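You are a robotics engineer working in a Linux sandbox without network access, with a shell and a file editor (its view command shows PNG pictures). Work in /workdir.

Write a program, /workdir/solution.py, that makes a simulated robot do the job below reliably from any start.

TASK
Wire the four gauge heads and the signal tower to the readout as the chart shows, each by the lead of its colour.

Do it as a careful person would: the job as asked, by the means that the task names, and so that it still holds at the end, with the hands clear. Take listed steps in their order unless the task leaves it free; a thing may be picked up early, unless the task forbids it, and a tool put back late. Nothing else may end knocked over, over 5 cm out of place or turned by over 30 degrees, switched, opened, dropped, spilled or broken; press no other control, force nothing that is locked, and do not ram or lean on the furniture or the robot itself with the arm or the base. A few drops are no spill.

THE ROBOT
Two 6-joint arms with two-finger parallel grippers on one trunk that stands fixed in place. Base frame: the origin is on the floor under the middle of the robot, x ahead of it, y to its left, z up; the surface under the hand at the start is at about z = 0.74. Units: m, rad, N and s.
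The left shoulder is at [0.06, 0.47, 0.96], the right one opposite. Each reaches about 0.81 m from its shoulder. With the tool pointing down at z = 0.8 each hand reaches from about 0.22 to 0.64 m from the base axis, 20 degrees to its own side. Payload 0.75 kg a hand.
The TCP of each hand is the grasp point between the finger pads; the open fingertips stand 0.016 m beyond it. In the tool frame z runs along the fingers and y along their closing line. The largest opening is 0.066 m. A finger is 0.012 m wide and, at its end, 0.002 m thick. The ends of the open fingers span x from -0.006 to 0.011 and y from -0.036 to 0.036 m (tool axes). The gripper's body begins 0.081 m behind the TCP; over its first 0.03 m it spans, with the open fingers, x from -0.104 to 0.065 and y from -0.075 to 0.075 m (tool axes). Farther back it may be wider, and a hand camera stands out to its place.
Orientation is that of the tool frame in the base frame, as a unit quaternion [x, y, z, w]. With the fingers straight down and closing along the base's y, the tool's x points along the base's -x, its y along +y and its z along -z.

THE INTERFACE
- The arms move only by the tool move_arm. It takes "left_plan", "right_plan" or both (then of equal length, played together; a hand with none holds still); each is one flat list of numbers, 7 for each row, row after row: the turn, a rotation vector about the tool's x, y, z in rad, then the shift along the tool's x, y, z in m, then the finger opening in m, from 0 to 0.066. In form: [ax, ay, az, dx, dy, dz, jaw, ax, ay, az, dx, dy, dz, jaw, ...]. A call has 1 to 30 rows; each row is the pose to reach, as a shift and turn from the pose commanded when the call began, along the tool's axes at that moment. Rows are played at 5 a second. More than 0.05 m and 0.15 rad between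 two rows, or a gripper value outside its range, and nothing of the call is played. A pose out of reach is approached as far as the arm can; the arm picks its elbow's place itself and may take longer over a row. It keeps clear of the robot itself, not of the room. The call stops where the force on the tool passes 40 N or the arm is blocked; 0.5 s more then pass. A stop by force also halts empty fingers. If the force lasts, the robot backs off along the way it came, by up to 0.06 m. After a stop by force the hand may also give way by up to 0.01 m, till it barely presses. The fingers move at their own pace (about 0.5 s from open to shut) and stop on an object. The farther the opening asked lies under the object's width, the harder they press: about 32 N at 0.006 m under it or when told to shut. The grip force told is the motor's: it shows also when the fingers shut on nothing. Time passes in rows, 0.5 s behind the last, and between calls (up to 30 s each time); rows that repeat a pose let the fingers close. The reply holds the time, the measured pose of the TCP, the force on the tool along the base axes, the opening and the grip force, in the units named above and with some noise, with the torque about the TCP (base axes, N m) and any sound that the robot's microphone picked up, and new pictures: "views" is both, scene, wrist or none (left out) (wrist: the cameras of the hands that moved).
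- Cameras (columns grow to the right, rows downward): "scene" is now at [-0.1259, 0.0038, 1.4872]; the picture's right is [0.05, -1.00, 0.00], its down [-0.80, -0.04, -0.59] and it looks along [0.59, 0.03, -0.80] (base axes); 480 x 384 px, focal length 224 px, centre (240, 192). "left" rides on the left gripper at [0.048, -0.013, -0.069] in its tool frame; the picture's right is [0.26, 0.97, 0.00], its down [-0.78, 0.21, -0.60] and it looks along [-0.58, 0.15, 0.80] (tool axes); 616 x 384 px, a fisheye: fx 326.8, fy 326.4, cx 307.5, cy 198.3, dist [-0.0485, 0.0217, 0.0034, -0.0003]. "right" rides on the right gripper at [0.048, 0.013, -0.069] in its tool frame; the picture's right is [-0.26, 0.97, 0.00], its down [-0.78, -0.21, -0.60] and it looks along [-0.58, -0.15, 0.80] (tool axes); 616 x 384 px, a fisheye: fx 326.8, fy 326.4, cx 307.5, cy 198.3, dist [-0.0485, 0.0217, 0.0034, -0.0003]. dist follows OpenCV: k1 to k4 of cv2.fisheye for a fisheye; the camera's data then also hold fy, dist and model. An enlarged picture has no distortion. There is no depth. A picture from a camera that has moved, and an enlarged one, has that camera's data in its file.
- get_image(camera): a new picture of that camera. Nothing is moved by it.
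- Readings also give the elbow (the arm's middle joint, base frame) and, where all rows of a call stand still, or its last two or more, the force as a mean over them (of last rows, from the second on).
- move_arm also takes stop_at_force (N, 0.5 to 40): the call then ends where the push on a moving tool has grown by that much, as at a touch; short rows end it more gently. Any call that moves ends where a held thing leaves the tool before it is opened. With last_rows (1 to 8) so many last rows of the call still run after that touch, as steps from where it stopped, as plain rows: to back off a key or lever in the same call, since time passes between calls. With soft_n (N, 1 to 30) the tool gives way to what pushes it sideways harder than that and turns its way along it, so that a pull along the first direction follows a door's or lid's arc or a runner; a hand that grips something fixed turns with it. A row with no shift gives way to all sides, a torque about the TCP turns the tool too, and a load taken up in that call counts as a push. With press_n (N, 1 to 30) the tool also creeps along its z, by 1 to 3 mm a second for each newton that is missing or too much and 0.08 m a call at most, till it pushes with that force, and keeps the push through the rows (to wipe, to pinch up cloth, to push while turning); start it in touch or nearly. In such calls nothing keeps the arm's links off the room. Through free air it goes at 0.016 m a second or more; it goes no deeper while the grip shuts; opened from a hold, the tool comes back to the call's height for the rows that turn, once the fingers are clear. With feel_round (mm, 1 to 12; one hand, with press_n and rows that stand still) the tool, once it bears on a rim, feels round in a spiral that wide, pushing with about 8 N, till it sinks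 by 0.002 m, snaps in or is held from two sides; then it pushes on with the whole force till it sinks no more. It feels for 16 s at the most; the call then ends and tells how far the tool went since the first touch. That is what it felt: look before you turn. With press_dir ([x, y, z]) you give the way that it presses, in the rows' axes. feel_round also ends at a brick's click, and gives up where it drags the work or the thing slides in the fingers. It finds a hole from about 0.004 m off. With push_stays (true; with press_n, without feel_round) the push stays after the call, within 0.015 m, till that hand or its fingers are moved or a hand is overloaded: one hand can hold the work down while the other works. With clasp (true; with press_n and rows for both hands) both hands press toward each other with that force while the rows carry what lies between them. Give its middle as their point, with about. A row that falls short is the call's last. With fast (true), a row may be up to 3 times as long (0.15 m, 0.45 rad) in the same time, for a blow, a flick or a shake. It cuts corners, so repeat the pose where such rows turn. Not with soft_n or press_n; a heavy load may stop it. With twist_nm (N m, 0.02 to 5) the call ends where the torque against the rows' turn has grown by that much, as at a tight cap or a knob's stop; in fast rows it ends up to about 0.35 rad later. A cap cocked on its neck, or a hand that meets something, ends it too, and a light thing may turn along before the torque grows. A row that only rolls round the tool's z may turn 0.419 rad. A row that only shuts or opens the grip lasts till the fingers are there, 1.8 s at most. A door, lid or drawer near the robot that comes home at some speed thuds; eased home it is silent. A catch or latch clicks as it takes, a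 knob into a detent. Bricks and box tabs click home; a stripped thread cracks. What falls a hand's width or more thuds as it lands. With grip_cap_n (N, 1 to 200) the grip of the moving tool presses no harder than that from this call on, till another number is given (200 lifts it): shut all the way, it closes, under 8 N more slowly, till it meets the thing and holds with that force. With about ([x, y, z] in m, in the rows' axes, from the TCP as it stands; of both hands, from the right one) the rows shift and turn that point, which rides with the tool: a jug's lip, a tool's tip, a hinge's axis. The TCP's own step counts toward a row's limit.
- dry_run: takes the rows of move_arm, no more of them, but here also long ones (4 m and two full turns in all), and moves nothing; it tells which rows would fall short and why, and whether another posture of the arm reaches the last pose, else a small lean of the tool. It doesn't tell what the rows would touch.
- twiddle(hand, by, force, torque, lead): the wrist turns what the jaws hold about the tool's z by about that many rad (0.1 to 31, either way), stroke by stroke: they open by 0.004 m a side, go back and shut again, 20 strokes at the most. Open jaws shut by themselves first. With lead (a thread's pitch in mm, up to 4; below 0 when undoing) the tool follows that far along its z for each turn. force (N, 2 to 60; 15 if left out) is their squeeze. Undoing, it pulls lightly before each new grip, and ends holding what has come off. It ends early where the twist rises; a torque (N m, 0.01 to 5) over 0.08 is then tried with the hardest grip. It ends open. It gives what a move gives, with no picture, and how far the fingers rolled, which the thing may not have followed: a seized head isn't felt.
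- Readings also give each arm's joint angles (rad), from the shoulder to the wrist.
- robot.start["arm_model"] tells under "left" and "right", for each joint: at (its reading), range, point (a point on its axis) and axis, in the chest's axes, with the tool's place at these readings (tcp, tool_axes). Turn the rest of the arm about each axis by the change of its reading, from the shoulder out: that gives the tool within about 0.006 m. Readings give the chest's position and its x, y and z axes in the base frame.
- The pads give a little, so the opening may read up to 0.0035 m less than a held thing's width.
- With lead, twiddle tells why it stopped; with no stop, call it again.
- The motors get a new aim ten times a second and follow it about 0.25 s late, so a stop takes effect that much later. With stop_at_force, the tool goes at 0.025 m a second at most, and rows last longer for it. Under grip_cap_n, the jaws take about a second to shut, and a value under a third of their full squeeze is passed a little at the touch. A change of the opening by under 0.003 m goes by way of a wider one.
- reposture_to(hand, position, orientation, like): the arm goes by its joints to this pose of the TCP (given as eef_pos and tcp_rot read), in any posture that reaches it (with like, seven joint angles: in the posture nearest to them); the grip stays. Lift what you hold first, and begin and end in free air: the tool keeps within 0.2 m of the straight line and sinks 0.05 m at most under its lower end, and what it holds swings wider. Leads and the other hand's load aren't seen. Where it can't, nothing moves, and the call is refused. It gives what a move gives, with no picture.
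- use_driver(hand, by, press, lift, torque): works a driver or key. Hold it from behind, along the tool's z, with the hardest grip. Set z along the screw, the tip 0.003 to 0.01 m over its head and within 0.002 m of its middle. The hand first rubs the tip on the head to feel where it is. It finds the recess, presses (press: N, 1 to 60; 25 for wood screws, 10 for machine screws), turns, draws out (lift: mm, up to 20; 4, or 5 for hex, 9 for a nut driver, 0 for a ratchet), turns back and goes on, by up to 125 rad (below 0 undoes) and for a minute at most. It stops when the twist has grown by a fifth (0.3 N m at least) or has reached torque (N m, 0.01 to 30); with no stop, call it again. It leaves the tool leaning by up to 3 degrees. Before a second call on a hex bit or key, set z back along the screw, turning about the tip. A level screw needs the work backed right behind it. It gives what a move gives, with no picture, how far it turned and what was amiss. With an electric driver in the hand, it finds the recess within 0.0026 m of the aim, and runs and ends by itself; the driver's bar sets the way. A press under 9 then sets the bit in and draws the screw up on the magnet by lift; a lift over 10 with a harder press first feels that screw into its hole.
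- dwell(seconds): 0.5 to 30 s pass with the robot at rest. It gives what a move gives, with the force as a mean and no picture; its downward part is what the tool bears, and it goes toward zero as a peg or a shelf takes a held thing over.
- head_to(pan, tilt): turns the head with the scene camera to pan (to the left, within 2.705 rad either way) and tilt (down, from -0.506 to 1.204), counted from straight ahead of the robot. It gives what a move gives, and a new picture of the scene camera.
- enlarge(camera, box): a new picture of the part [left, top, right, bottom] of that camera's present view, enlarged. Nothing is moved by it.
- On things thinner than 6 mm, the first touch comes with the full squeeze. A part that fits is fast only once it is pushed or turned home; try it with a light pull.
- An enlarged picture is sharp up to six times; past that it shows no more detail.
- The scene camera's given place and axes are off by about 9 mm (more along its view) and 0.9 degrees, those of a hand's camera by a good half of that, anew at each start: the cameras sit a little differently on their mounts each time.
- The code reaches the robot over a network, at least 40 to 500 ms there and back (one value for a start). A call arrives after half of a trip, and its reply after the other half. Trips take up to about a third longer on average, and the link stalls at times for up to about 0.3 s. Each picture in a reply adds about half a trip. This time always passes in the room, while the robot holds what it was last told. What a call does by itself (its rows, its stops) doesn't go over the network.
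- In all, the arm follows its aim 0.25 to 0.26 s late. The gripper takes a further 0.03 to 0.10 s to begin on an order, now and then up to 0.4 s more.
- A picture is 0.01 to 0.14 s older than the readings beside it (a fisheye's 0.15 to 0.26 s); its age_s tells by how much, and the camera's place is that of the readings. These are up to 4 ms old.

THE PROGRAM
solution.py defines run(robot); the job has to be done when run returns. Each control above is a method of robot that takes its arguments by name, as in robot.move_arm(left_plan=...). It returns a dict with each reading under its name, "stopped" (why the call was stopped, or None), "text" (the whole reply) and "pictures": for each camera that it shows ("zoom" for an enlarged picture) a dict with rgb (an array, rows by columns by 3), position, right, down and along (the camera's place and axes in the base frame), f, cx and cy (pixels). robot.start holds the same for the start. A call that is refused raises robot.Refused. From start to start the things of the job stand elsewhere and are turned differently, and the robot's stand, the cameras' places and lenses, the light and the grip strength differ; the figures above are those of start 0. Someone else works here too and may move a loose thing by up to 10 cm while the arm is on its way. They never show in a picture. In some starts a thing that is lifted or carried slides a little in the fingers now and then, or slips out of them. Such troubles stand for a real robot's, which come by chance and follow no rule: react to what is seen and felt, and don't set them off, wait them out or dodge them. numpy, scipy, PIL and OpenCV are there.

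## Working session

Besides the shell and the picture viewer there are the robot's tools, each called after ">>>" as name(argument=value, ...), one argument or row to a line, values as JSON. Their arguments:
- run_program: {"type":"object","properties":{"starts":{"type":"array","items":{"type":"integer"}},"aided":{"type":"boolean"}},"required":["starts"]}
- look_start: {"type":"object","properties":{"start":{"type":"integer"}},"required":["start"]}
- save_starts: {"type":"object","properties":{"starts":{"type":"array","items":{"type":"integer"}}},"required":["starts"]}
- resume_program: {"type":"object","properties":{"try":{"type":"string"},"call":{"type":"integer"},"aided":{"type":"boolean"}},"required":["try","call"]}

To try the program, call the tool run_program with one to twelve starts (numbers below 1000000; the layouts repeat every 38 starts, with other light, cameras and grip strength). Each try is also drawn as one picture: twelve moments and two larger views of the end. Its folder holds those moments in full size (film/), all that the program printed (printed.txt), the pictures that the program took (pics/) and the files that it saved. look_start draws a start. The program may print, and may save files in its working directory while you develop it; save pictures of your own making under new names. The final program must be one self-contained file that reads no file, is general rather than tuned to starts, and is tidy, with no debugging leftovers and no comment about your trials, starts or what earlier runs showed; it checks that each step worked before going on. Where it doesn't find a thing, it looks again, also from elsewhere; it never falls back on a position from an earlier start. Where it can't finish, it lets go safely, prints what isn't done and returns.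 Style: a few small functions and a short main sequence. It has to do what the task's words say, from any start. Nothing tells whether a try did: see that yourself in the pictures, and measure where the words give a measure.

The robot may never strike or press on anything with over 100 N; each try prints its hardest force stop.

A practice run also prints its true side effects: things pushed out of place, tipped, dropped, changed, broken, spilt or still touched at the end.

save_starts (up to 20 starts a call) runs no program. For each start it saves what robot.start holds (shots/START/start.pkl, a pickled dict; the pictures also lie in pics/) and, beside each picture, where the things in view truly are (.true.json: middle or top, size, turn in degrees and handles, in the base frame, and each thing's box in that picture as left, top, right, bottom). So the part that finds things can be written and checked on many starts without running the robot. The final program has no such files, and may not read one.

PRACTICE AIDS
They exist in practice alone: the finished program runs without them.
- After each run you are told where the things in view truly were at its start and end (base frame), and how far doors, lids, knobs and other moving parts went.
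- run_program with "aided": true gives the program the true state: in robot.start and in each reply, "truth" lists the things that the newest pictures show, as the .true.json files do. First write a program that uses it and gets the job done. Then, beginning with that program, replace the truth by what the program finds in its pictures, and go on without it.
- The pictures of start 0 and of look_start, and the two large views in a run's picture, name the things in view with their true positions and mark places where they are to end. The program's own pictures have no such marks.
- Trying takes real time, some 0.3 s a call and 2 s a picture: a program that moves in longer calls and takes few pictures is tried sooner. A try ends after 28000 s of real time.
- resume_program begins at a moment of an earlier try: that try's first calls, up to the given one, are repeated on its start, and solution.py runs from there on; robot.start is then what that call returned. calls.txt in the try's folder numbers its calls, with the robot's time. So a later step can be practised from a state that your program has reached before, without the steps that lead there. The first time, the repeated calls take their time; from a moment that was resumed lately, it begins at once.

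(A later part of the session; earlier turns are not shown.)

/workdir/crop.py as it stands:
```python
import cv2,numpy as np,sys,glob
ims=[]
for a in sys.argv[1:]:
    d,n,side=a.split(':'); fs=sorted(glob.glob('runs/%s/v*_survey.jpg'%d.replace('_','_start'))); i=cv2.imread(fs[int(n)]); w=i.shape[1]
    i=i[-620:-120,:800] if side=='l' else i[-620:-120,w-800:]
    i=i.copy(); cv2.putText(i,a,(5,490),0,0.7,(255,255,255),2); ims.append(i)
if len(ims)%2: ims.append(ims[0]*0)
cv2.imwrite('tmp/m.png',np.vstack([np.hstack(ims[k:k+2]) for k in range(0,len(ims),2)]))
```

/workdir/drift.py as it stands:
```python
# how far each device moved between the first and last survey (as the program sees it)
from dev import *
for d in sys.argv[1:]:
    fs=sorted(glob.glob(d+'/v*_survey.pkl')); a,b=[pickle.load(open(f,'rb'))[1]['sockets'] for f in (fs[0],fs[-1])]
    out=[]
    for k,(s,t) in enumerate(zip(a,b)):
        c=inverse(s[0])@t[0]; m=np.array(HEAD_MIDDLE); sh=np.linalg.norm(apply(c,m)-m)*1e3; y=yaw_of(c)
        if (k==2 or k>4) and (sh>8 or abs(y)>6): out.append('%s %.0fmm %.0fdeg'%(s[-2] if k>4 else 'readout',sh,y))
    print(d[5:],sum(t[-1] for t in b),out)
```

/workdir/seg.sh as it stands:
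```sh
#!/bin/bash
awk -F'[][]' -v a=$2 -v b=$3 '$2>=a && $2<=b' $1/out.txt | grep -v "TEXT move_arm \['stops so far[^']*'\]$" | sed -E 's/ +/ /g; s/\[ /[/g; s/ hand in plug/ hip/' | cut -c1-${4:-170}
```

```bash
cd /workdir; python3 drift.py runs/027_*; for s in 21 26 8; do echo == $s; grep -hE 'SHOVE|SWING|PRINT|HOME' runs/027_start$s/out.txt | head -26| sed 's/ r-\?0.0 t-\?0.0//g; s/ 770.0//g; s/ [a-z]* 0\.[0-9]>0\.[0-9]//g' | cut -c1-200; done; python3 crop.py 027_21:1:r 027_21:-1:r 027_26:1:r 027_26:2:r 027_26:4:r 027_26:-1:r 027_8:0:l 027_8:-1:l
```

```text
027_start11 10 ['red 35mm 14deg']
027_start14 10 []
027_start21 10 ['red 91mm -42deg', 'black 26mm -8deg']
027_start22 10 ['blue 29mm -14deg', 'black 40mm 22deg']
027_start25 10 []
027_start26 9 ['readout 54mm 24deg', 'black 30mm -21deg', 'red 28mm -16deg']
027_start27 10 []
027_start8 9 ['red 26mm 1deg', 'black 44mm 22deg']
== 21
[68] SHOVE black (599.9 -334.6 y-7.7) -> (606.5 -403.5 y14.8) 3 steps (-0.5 0.0 -11.2 y-0.0 r0.0 t24.0) trouble red 33.0>33.0 black 36.1>11.8
[79]   SWING [  5. -24.] -22 (607.4 -335.7 y-30.3) off (-1.7 -0.9 0.0 y-0.1)
[84]   SWING [84. 24.] 30 (609.8 -380.8 y-0.5) off (1.9 0.1 0.0 y-0.2)
[89]   SWING [ 84. -24.] 15 (607.2 -402.7 y14.4) off (1.1 0.4 0.0 y-0.1)
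[100] SHOVE black (607.2 -402.7 y14.4) -> (617.1 -380.7 y14.4) 2 steps (-0.5 0.0 -11.2 y-0.0 r0.0 t24.0) trouble red 33.0>33.0 black 12.4>26.1
[111]   SWING [ 84. -24.] -15 (611.1 -380.3 y-0.8) off (0.3 -0.1 0.0 y-0.2)
[116]   SWING [ 5. 24.] 15 (616.1 -380.3 y14.5) off (-1.2 0.9 0.0 y0.3)
[127] SHOVE red (478.8 -347.5 y-2.9) -> (444.0 -348.0 y19.6) 2 steps (-5.0 0.0 -10.0 y-0.0) trouble red 33.0>30.8 black 26.6>2.5
[138]   SWING [ 5. 39.] -15 (467.3 -340.5 y-17.1) off (-2.9 3.2 0.0 y0.8)
[143]   SWING [  5. -39.] 38 (444.0 -352.8 y20.5) off (-1.3 -8.4 0.0 y0.1)
[170] PRINT Looking again: something holds the black plug back.
[182] SHOVE black (617.7 -377.5 769.7 y14.2) -> (622.4 -343.0 769.7 y-15.8) 2 steps (-0.5 0.0 -11.2 y-0.0 r0.0 t24.0) trouble red 35.4>35.4 black 2.5>27.3
[193]   SWING [ 84. -24.] -22 (627.4 -344.8 y-8.5) off (2.1 -0.1 0.3 y-0.3)
[198]   SWING [ 5. 24.] -7 (623.8 -344.0 y-16.0) off (-0.5 -0.7 0.0 y0.1)
[209] SHOVE red (447.5 -354.5 y19.8) -> (458.9 -399.3 y-25.2) 4 steps (-5.0 0.0 -10.0 y-0.0) trouble red 35.4>10.7 black 27.0>1.1
[215] PRINT Looking again: the fingers missed the head in the way.
[231] SHOVE red (441.0 -322.4 y-3.2) -> (431.7 -386.6 y-25.7) 3 steps (-5.0 0.0 -10.0 y-0.0) trouble green 1.3>0.3 red 37.5>11.0 black 27.1>0.9
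[242]   SWING [ 84. -39.] 38 (434.0 -379.1 y33.2) off (3.3 0.2 0.0 y-1.0)
[247]   SWING [ 5. 39.] -30 (413.2 -383.4 y2.9) off (-0.8 -0.4 0.0 y-0.3)
[252]   SWING [  5. -39.] -30 (427.2 -385.7 y-26.8) off (-5.3 -3.4 0.0 y0.3)
[263] SHOVE red (429.3 -386.2 y-26.6) -> (519.2 -362.3 y3.4) 4 steps (-5.0 0.0 -10.0 y-0.0) trouble red 44.2>2.9 black 0.8>38.2
[274]   SWING [  5. -39.] -7 (434.5 -386.9 y-34.6) off (-0.4 1.4 0.0 y-0.4)
[279]   SWING [ 5. 39.] 38 (454.6 -394.0 y2.5) off (-3.0 3.0 0.0 y-0.4)
[284]   SWING [ 84. -39.] -38 (496.4 -351.2 y-35.7) off (3.3 -0.2 0.0 y-0.7)
[289]   SWING [ 5. 39.] 38 (515.5 -359.3 y1.2) off (-3.9 2.4 0.0 y-0.7)
[300] SHOVE red (514.0 -362.0 y1.0) -> (442.0 -381.2 y-36.5) 3 steps (-5.0 0.0 -10.0 y-0.0) trouble red 1.6>10.7 black 38.0>1.3
== 26
[63] SHOVE red (502.6 -302.6 y-2.3) -> (478.3 -307.8 y-24.8) 2 steps (-5.0 0.0 -10.0 y-0.0) trouble black 32.1>23.8 red 0.0>2.2
[74]   SWING [ 84. -39.] 7 (499.9 -311.2 y4.3) off (2.3 2.3 0.0 y-0.9)
[80]   SWING [ 5. 39.] -30 (478.8 -305.0 y-25.5) off (-1.5 -0.7 0.0 y0.2)
[93] SHOVE red (480.2 -303.1 y-25.3) -> (500.9 -318.8 y-17.8) 2 steps (-5.0 0.0 -10.0 y-0.0) trouble black 23.8>23.8 red 2.4>0.5
[104]   SWING [84. 39.] 22 (488.1 -337.3 y-2.1) off (1.0 1.4 0.0 y0.6)
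[109]   SWING [ 84. -39.] -15 (503.3 -317.6 y-18.0) off (1.5 0.2 0.0 y-0.8)
[122] SHOVE black (631.9 -285.3 y-32.5) -> (674.9 -270.9 y-47.5) 2 steps (1.6 0.9 -11.0 y30.0 r0.0 t36.0) trouble black 23.8>2.6
[133]   SWING [ 84. -24.] -30 (674.2 -267.9 y-63.1) off (3.4 0.4 0.0 y-0.7)
[138]   SWING [ 5. 24.] 15 (669.9 -238.8 y-45.7) off (-30.7 18.3 0.0 y2.4)
[138] PRINT Looking again: a head in the way did not follow the hand.
[151] SHOVE black (641.1 -235.2 y-46.0) -> (664.1 -278.9 y-53.5) 4 steps (1.6 0.9 -11.0 y30.0 r0.0 t36.0) trouble black 25.3>2.5
[162]   SWING [  5. -24.] -15 (645.2 -239.4 y-61.2) off (-0.4 -0.6 0.0 y-0.1)
[167]   SWING [ 5. 24.] 30 (650.7 -247.5 y-31.3) off (-2.4 1.7 0.0 y-0.1)
[172]   SWING [84. 24.] 15 (648.2 -270.4 y-16.1) off (0.6 -0.2 0.0 y0.2)
[177]   SWING [  5. -24.] -38 (663.0 -276.7 y-54.1) off (0.2 0.2 0.0 y-0.5)
[208]   HOME black 1 right (-0.7 -0.5 -0.2 y0.1 r-0.8 t-0.2) True 1 [-11.8, -3.1, 3.2]
[274] PRINT Looking again: the black plug did not find its socket.
[298] PRINT Looking again: the black plug sits badly between the fingers.
[389] PRINT Looking again: the black plug did not find its socket.
[479] PRINT Looking again: the black plug did not find its socket.
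[512]   HOME green 1 right (-0.2 -0.6 -0.7 y0.6 r-0.9 t-0.3) True 2 [-11.9, -2.1, 1.8]
[544]   HOME green 2 right (0.5 0.1 -0.5 y0.4 r-0.2 t-0.4) True 2 [-13.4, -1.5, 3.0]
[557] SHOVE black (662.0 -278.2 y-51.7) -> (674.0 -277.5 y-51.7) 2 steps (1.6 0.9 -11.0 y30.0 r0.0 t36.0) trouble black 3.6>2.0
[569]   SWING [ 84. -24.] -7 (671.5 -276.7 y-59.1) off (1.2 -2.3 0.0 y0.1)
[574]   SWING [ 5. 24.] 7 (672.6 -278.1 y-52.2) off (-1.3 0.8 0.0 y-0.6)
[606]   HOME yellow 1 left (0.1 0.1 -0.1 y-0.3 r0.0 t-0.3) True 2 [-12.9, 3.9, 1.5]
== 8
[64] SHOVE yellow (508.2 114.9 y25.9) -> (509.5 95.7 y10.9) 2 steps (1.8 0.0 -11.0 y-0.0 r0.0 t36.0) trouble blue 27.3>1.8 black 39.1>39.1
[70] PRINT Looking again: the fingers missed the head in the way.
[83] SHOVE yellow (508.3 114.8 y25.8) -> (509.5 95.6 y10.8) 2 steps (1.8 0.0 -11.0 y-0.0 r0.0 t36.0) trouble blue 27.3>1.8 black 39.1>39.1
[89] PRINT Looking again: the fingers missed the head in the way.
[102] SHOVE yellow (508.4 114.4 y26.4) -> (509.9 95.2 y11.4) 2 steps (1.8 0.0 -11.0 y-0.0 r0.0 t36.0) trouble blue 27.3>1.8 black 39.1>39.1
[108] PRINT Looking again: the fingers missed the head in the way.
[121] SHOVE yellow (508.4 114.4 y26.3) -> (509.9 95.2 y11.3) 2 steps (1.8 0.0 -11.0 y-0.0 r0.0 t36.0) trouble blue 27.3>1.8 black 39.1>39.1
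[127] PRINT Looking again: the fingers missed the head in the way.
[140] SHOVE yellow (508.6 114.1 y27.1) -> (510.3 95.0 y12.1) 2 steps (1.8 0.0 -11.0 y-0.0 r0.0 t36.0) trouble blue 27.3>1.9 black 39.1>39.1
[146] PRINT Looking again: the fingers missed the head in the way.
[159] SHOVE yellow (508.7 114.0 y27.0) -> (510.3 94.9 y12.0) 2 steps (1.8 0.0 -11.0 y-0.0 r0.0 t36.0) trouble blue 27.3>1.9 black 39.1>39.1
[165] PRINT Looking again: the fingers missed the head in the way.
[178] SHOVE black (590.8 -392.6 y-10.8) -> (619.1 -440.7 y11.7) 2 steps (-0.5 0.0 -11.2 y-0.0 r0.0 t24.0) trouble blue 27.3>27.3 black 39.1>4.6
[189]   SWING [84. 24.] 38 (612.9 -442.6 y27.1) off (-0.0 1.5 0.0 y0.4)
[195]   SWING [  5. -24.] -15 (618.3 -440.4 y11.5) off (-0.3 -1.1 0.0 y-0.6)
[208] SHOVE red (465.5 -396.1 y2.0) -> (483.9 -379.9 y2.0) 3 steps (-5.0 0.0 -10.0 y-0.0) trouble blue 27.2>27.2 black 4.7>2.7
[219]   SWING [  5. -39.] 7 (459.7 -396.8 y10.0) off (-0.7 0.6 0.0 y0.5)
[224]   SWING [84. 39.] 15 (477.5 -414.4 y25.7) off (1.5 -0.4 0.0 y0.7)
[229]   SWING [ 84. -39.] -22 (485.1 -379.3 y2.5) off (0.9 -0.5 0.0 y-0.7)
[263]   HOME black 1 right (-0.7 0.7 0.3 y0.3 r-0.4 t-0.2) True 1 [-11.9, -2.2, 3.8]
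[295]   HOME black 2 right (-0.7 -0.5 0.7 y-0.5 r24.2 t-1.3) True 2 [-14.3, -0.5, 1.0]
[326]   HOME green 2 right (-1.7 0.3 0.4 y0.5 r-0.1 t-0.5) True 1 [-12.0, -2.6, 2.3]
[360]   HOME green 1 right (0.5 0.2 0.0 y0.4 r-0.5 t-0.1) True 1 [-11.5, -3.0, 4.8]
[391]   HOME red 1 right (0.1 0.1 0.1 y0.1 r-0.2 t-0.5) True 1 [-13.1, -5.3, 3.7]
[422]   HOME red 2 right (-1.1 0.2 0.4 y-0.5 r0.4 t-0.3) True 1 [-10.9, -1.2, 2.8]
[453]   HOME yellow 1 left (0.0 -0.4 -0.4 y-0.0 r-7.2 t0.0) True 1 [-12.8, 7.3, 3.8]
```

View /workdir/tmp/m.png

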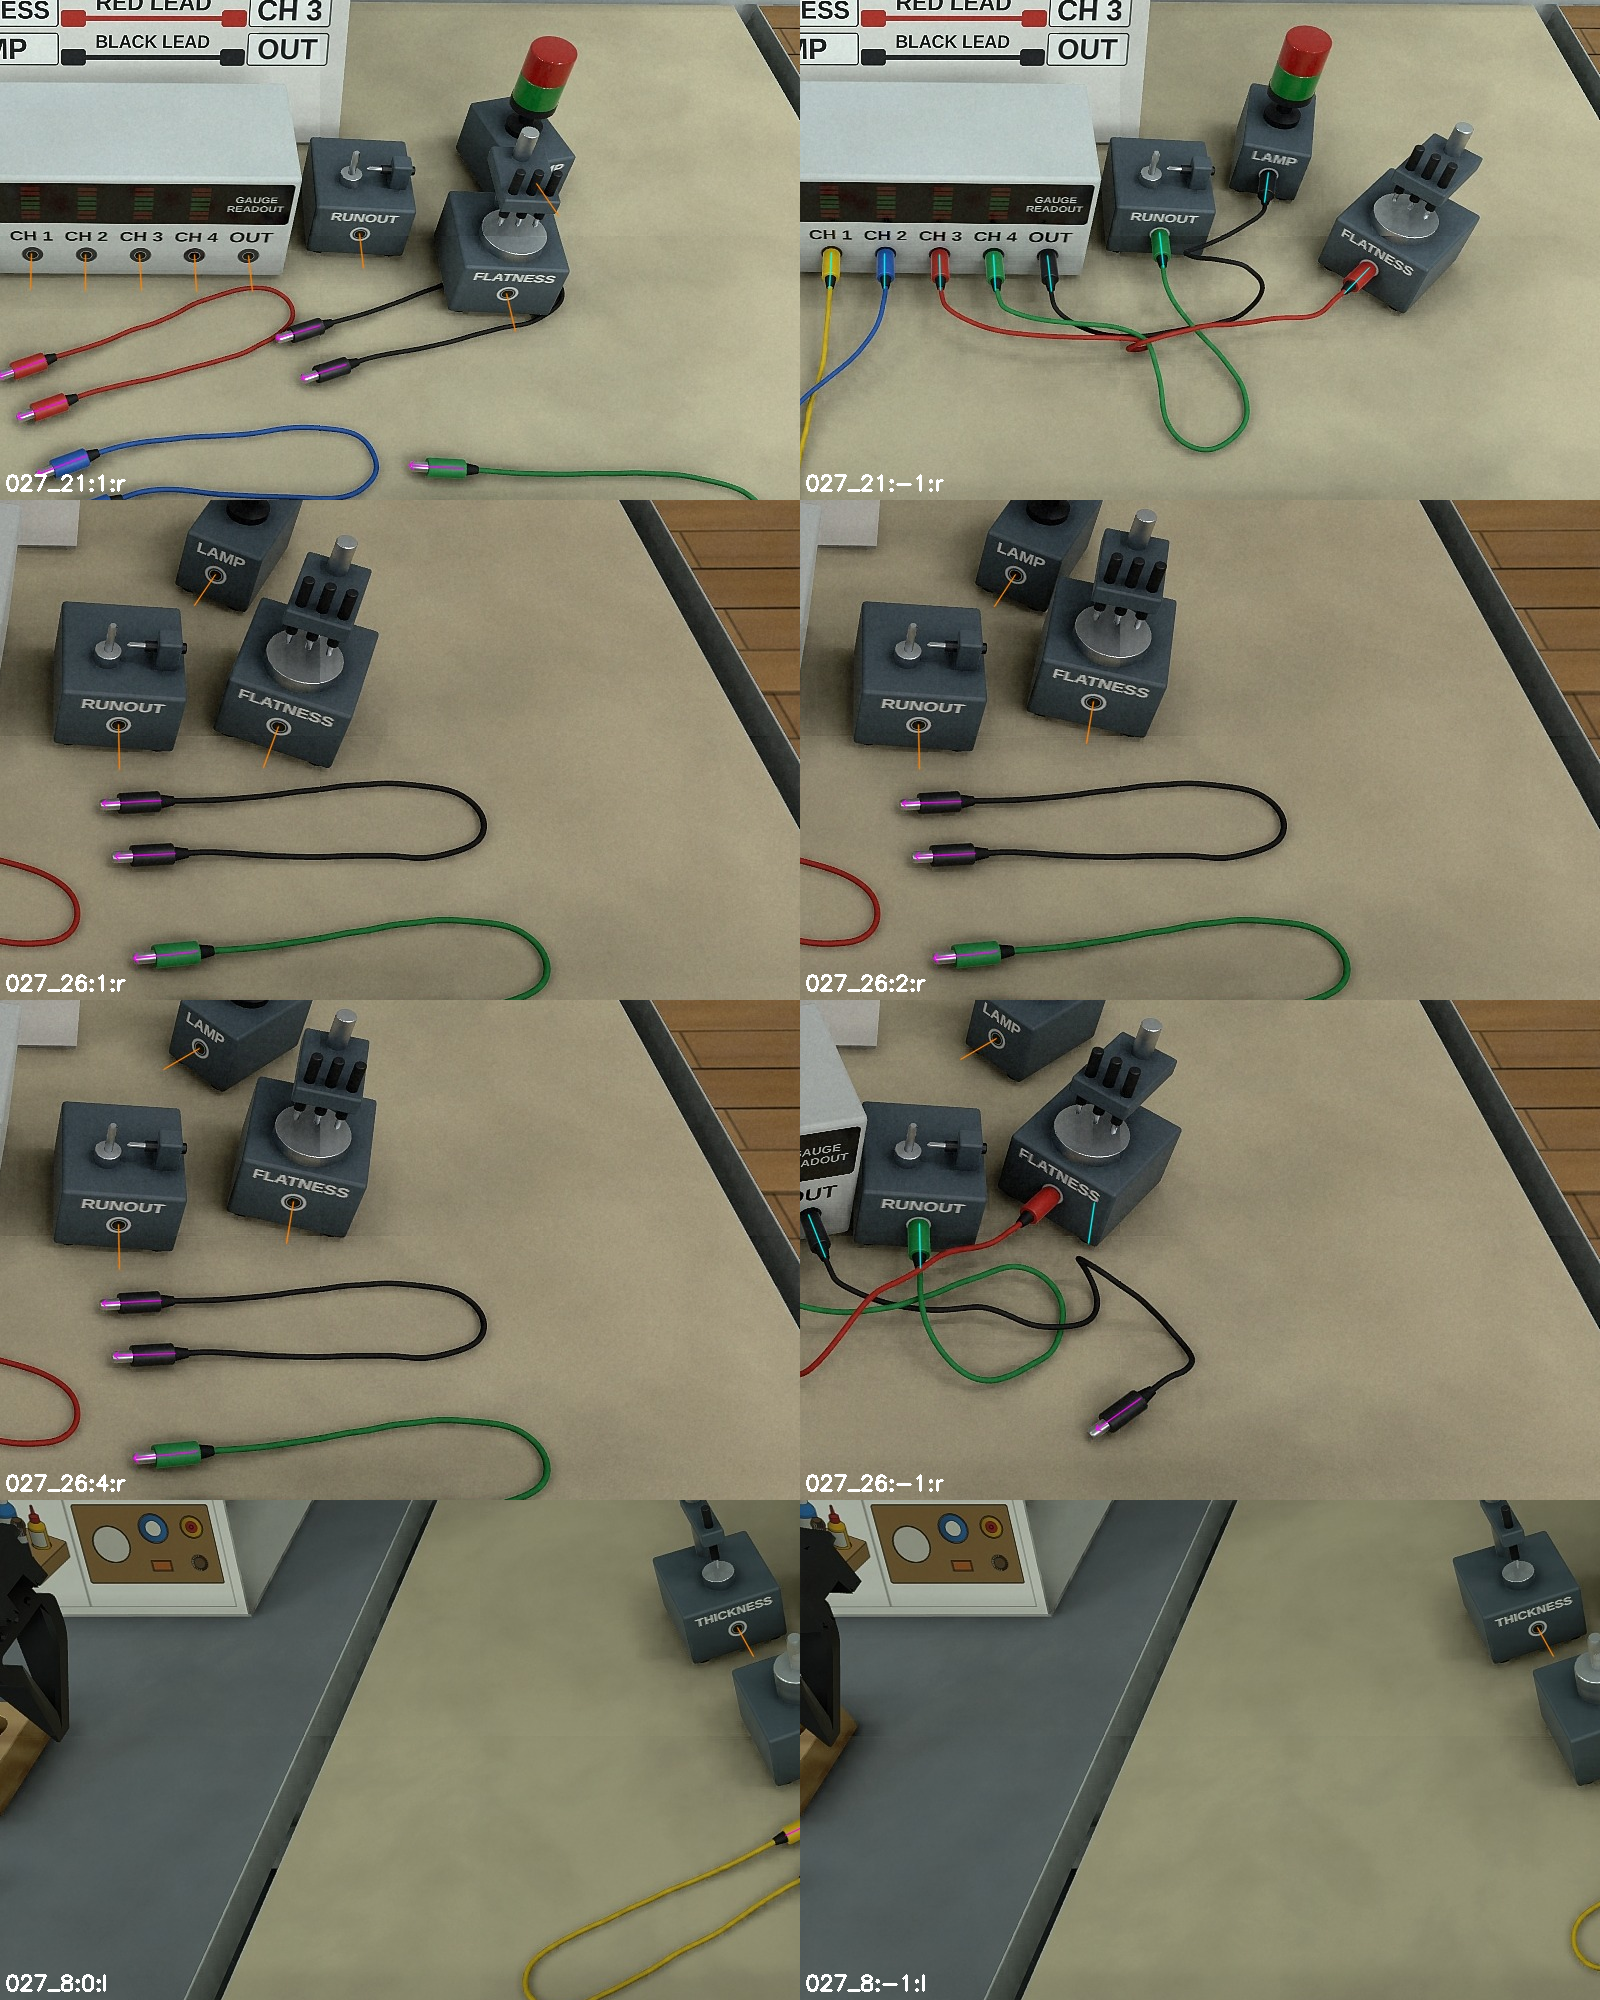

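```bash
cd /workdir && grep -hE 'ENTER|MOVE|PRINT' runs/027_start26/out.txt | sed 's/ r-\?0.0 t-\?0.0//g; s/ 770.0//g; s/ 747.3//g' | awk '/MOVE/{print ""; printf "%s\n   ", substr($0,1,170); next} /ENTER/{printf " %s%s %s %s;", substr($3,1,1),$4,$5,$6; next} {printf " %s", substr($0,1,70)}' | grep -A1 -E 'black' | grep -v '^--' | head -60; ./seg.sh runs/027_start26 228 240 | cut -c1-170
```

```text
[190] MOVE right black (387.3 -193.8 y92.6) grip (-20.0 0.0 -4.4 y-0.0 r0.0 t23.0) connect (500.5 -71.8 y-10.8) costs 0.7 0.0 0.0 tangle 0.00
    T(-9.5 -0.2 -0.2;
[221] MOVE right black (454.8 -191.0 y27.2) grip (-21.0 0.0 -4.4 y-0.0 r0.0 t15.0) connect (661.7 -278.3 y-52.4 r8.0 t-0.0) costs 2.6 0.4 1.1 tangle 0.02
    F(-13.7 -0.2 1.3; F(-13.2 -0.7 0.5; F(-13.2 -0.6 0.2; F(-16.7 3.9 1.3; F(-15.2 0.6 -0.2; F(-16.0 4.7 -1.1; [274] PRINT Looking again: the black plug did not find its socket.
[288] MOVE right black (425.3 -197.1 y176.7) grip (-8.0 -0.0 -4.4 y180.0 r0.0 t23.0) hand_over (400.0 -270.0 y90.0) costs 5.9 1.0 0.0 tangle 0.01
    [298] PRINT Looking again: the black plug sits badly between the finge
[312] MOVE right black (421.8 -191.2 y162.7) grip (-9.0 -0.0 -4.4 y180.0 r0.0 t29.0) hand_over (400.0 -270.0 y90.0) costs 9.6 1.3 0.5 tangle 0.00
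   
[336] MOVE right black (413.1 -291.6 y-76.5) grip (-21.0 0.0 -4.4 y-0.0 r0.0 t15.0) connect (661.9 -278.2 y-51.6 r8.0 t-0.0) costs 4.3 0.4 1.3 tangle 0.01
    F(-14.6 1.1 1.3; F(-15.3 1.4 2.5; F(-12.5 -1.0 0.5; F(-14.8 0.5 0.7; F(-15.5 0.8 -3.1; F(-15.6 3.3 -1.1; [389] PRINT Looking again: the black plug did not find its socket.
[403] MOVE right black (406.3 -247.1 742.3 y-70.5) grip (-20.0 0.0 -4.4 y-0.0 r0.0 t23.0) tug (389.7 -199.9 y-70.5) costs 5.9 0.0 0.0 tangle 0.00
   
[426] MOVE right black (404.6 -244.2 y-74.2) grip (-20.0 0.0 -4.4 y-0.0 r0.0 t23.0) connect (662.0 -278.2 y-51.6 r8.0 t0.0) costs 5.5 0.0 2.5 tangle 0.00
    F(-16.5 2.0 0.4; F(-16.5 2.5 1.7; F(-17.0 3.6 4.6; F(-18.2 3.9 1.8; F(-17.4 3.1 -2.0; F(-16.6 4.6 0.3; [479] PRINT Looking again: the black plug did not find its socket.
[493] MOVE right green (310.6 -195.8 y96.0) grip (-20.0 0.0 -4.4 y-0.0 r0.0 t23.0) connect (509.1 -26.5 y-10.8) costs 1.1 0.0 0.0 tangle 0.00
[927] MOVE right black (428.0 -213.0 y36.1) grip (-21.0 0.0 -4.4 y-0.0 r0.0 t15.0) connect (672.4 -277.8 y-52.3 r8.0 t-0.0) costs 7.5 0.4 0.6 tangle 0.13
    F(-12.2 -0.3 0.2; F(-11.7 -0.5 0.6; F(-12.6 -0.7 0.1; F(-14.9 1.9 2.1; F(-12.9 -0.3 -0.3; F(-14.7 3.8 -1.2; [980] PRINT Looking again: the black plug did not find its socket.
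[994] MOVE right black (360.3 -226.3 742.3 y42.9) grip (-21.0 0.0 -4.4 y-0.0 r0.0 t15.0) tug (294.3 -287.5 y42.9 r16.0 t-0.0) costs 11.1 0.4 1.0 tangle 0.47
   
[1016] MOVE right black (294.9 -244.0 y99.6) grip (-21.0 0.0 -4.4 y-0.0 r0.0 t15.0) connect (672.7 -277.5 y-51.2 r8.0 t-0.0) costs 8.0 0.4 0.6 tangle 0.00
    [1033] PRINT Looking again: something holds the black plug back.
[1048] MOVE right black (294.0 -246.8 y105.4) grip (-20.0 0.0 -4.4 y-0.0 r0.0 t23.0) hand_over (340.0 -270.0 y90.0) costs 8.6 0.0 0.0 tangle 0.00
   
[1072] MOVE right black (334.2 -273.5 y111.7) grip (-20.0 0.0 -4.4 y-0.0 r0.0 t23.0) connect (672.6 -277.5 y-51.3 r8.0 t-0.0) costs 9.2 0.0 2.3 tangle 0.00
    F(-10.9 -0.3 0.7; F(-12.7 0.2 1.7; F(-13.2 0.8 2.3; F(-12.9 1.9 4.3; F(-11.1 0.6 -1.0; F(-11.8 1.9 -0.8; [1126] PRINT Looking again: the black plug did not find its socket.
[1141] MOVE right black (356.1 -318.8 742.3 y112.4) grip (-20.0 0.0 -4.4 y-0.0 r0.0 t23.0) tug (375.1 -365.0 y112.4) costs 10.1 0.0 0.0 tangle 0.00
   
[1163] MOVE right black (346.6 -328.1 y140.9) grip (-21.0 0.0 -4.4 y-0.0 r0.0 t15.0) connect (672.6 -277.6 y-51.4 r8.0 t-0.0) costs 10.3 0.4 0.6 tangle 0.00
    F(-13.2 2.0 4.2; F(-15.5 2.1 2.5; F(-15.6 1.1 3.0; F(-13.0 -0.6 0.8; F(-15.5 1.5 -0.9; F(-15.9 3.3 -0.5; [1217] PRINT Looking again: the black plug did not find its socket.
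[1232] MOVE right black (352.6 -332.9 y139.9) grip (-19.0 0.0 -4.4 y-0.0 r0.0 t29.0) hand_over (340.0 -270.0 y90.0) costs 10.7 0.3 0.0 tangle 0.00
   
[1256] MOVE right black (359.6 -330.4 742.3 y115.6) grip (-20.0 0.0 -4.4 y-0.0 r0.0 t23.0) tug (381.2 -375.5 y115.6) costs 13.0 0.0 0.0 tangle 0.01
   
[1278] MOVE right black (356.0 -319.1 y125.4) grip (-20.0 0.0 -4.4 y-0.0 r0.0 t23.0) connect (672.8 -277.5 y-51.7 r8.0 t-0.0) costs 11.6 0.0 2.3 tangle 0.00
    F(-11.3 0.7 -0.3; F(-13.4 2.9 3.8; F(-14.9 -0.3 1.0; F(-17.2 3.9 3.3; F(-16.2 1.4 1.0; F(-17.4 6.2 -0.5; [1332] PRINT Looking again: the black plug did not find its socket.
[1347] MOVE right black (362.7 -322.4 y124.7) grip (-20.0 0.0 -4.4 y-0.0 r0.0 t23.0) hand_over (310.0 -270.0 y90.0) costs 12.9 0.0 0.0 tangle 0.01
   
[1371] MOVE right black (316.3 -272.7 y102.5) grip (-21.0 0.0 -4.4 y-0.0 r0.0 t15.0) connect (672.9 -277.4 y-52.2 r8.0 t0.0) costs 12.9 0.4 0.6 tangle 0.00
    F(-14.5 0.6 1.8; F(-15.9 3.1 4.9; F(-14.3 -0.0 1.8; F(-15.4 3.7 7.5; F(-15.3 3.5 3.9; F(-15.2 4.1 -0.1; [1425] PRINT Looking again: the black plug did not find its socket.
[1440] MOVE right black (319.2 -279.3 y113.2) grip (-18.0 0.0 -4.4 y-0.0 r0.0 t36.0) hand_over (280.0 -270.0 y90.0) costs 15.2 0.6 0.0 tangle 0.00
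    [1445] PRINT Looking again: the black plug is not where it was.
[1456] MOVE right black (336.8 -320.5 742.3 y113.2) grip (-20.0 0.0 -4.4 y-0.0 r0.0 t23.0) tug (372.2 -403.2 y113.2) costs 15.2 0.0 0.0 tangle 0.00
   
[1478] MOVE right black (318.0 -276.8 y114.1) grip (-20.0 0.0 -4.4 y-0.0 r0.0 t23.0) connect (672.9 -277.4 y-52.6 r8.0 t-0.0) costs 15.8 0.0 2.3 tangle 0.00
    [1481] PRINT Looking again: the black plug is not where it was.
[1492] MOVE right black (399.2 -346.1 742.3 y-160.8 r8.0 t-0.0) grip (-18.0 0.0 -4.4 y-0.0) tug (417.0 -299.4 y-160.8 r16.0 t-0.0) costs 18.1 1.1 1.9 tangle 0.00
   
[1515] MOVE right black (317.4 -275.3 y133.3) grip (-21.0 0.0 -4.4 y-0.0 r0.0 t15.0) connect (672.9 -277.4 y-52.3 r8.0 t-0.0) costs 18.5 0.4 0.6 tangle 0.01
    [1523] PRINT Looking again: the right arm fell short (stopped in row 1
[1538] MOVE right black (329.3 -287.3 y132.2) grip (-20.0 0.0 -4.4 y-0.0 r0.0 t23.0) connect (672.9 -277.4 y-52.3 r8.0 t0.0) costs 16.7 0.0 2.3 tangle 0.00
    [1541] PRINT Looking again: the black plug is not where it was.
[1552] MOVE right black (329.3 -287.3 y132.2) grip (-19.0 0.0 -4.4 y-0.0 r0.0 t29.0) hand_over (280.0 -270.0 y90.0) costs 17.2 0.3 0.0 tangle 0.00
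    [1557] PRINT Looking again: the black plug is not where it was.
[1568] MOVE right black (329.3 -287.2 y132.2) grip (-21.0 0.0 -4.4 y-0.0 r0.0 t15.0) connect (672.9 -277.4 y-52.4 r8.0 t0.0) costs 19.3 0.4 0.6 tangle 0.00
    F(-12.0 1.1 -1.5; F(-13.3 4.5 4.2; F(-12.4 2.5 4.7; F(-12.3 4.6 6.0; F(-11.2 0.8 -1.7; F(-12.0 3.7 1.3; [1622] PRINT Looking again: the black plug did not find its socket.
[1637] MOVE right black (336.8 -300.7 y125.6) grip (-20.0 0.0 -4.4 y-0.0 r0.0 t23.0) connect (672.9 -277.4 y-52.3 r8.0 t-0.0) costs 19.2 0.0 2.3 tangle 0.00
    [1640] PRINT Looking again: the black plug is not where it was. [1651] PRINT Not done: the black lead is plugged in at 1 of its 2 ends
[228] go r 1 (435.9 -199.4 742.7 y28.5 r0.0 t15.0) err [0. 0.1 -0. ] F [0.4, 1.7, 3.0] 0.0296 
[230] go r 3 (435.9 -199.4 782.7 y28.5 r0.0 t15.0) err [-3.2 -2.4 -7.9] F [-0.2, 0.5, -2.2] 0.0135 
[231] plug v017_black.jpg (451.1 -192.4 780.1 y28.6 r-0.3 t0.1) d (-0.4 -0.6 1.4 y-0.3 r0.0 t1.5) f 0.63 hip (-20.7 0.5 -5.3 y0.3 r0.0 t13.5)
[232] go r 22 (633.6 -239.8 764.8 y-52.1 r8.0 t13.6) err [1.1 2.3 2.4] F [1.1, 0.6, 1.2] 0.0135 
[233] plug v018_black.jpg (645.3 -253.3 773.1 y-53.1 r8.2 t-5.7) d (-1.7 0.3 0.8 y-0.5 r-0.0 t-5.3) f 0.51 hip (-18.3 0.1 -7.8 y0.8 r-0.0 t18.9)
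[233] ring2 v019_ring.jpg (660.7 -280.7 771.1 y-52.4 r0.0 t-0.0) d (1.3 -2.2 1.1 y-0.0 r0.0 t-0.0) f 1.00
[234] go r 1 (635.4 -246.8 764.0 y-51.6 r8.0 t19.0) err [-3.8 -0.3 -9.6] F [8.0, 2.8, -2.3] 0.0135 
[235] plug v020_black.jpg (641.0 -261.8 762.8 y-53.6 r7.1 t-1.5) d (-1.0 -0.5 0.8 y-1.3 r-0.0 t-0.9) f 0.58 hip (-17.1 0.2 -8.9 y2.1 r-0.1 t19.8)
[235] ring2 v021_ring.jpg (660.8 -281.0 771.3 y-52.2 r0.0 t-0.0) d (0.3 -0.1 0.2 y0.2 r0.0 t-0.0) f 0.69
[236] go r 1 (638.7 -251.1 763.1 y-50.1 r7.9 t20.1) err [-2.7 2.4 -4.9] F [6.5, 2.5, -2.1] 0.0135 
[237] go r 1 (641.2 -254.3 763.1 y-50.1 r7.9 t20.1) err [-0.8 -0.8 0.3] F [2.0, 0.8, -2.4] 0.0135 
[238] go r 6 (647.9 -263.0 763.1 y-50.1 r7.9 t20.1) err [-5. 7.3 0.8] F [-13.2, -4.2, 1.6] 0.0135 
[238] ENTER False (-13.7 -0.2 1.3 y-0.4 r8.0 t-0.4)
[239] go r 1 (634.9 -245.2 762.5 y-50.1 r7.9 t20.1) err [-1.1 1. -3.3] F [8.2, 4.1, -3.1] 0.0135 
[240] plug v022_black.jpg (643.3 -258.4 767.8 y-52.1 r7.5 t-0.9) d (-0.1 -0.0 -0.2 y-0.1 r-0.0 t-0.9) f 0.56 hip (-16.9 0.1 -9.0 y2.2 r-0.1 t20.6)
[240] ring2 v023_ring.jpg (661.3 -280.4 772.2 y-52.3 r0.0 t-0.0) d (-0.2 0.7 0.9 y-0.1 r0.0 t-0.0) f 0.94
```

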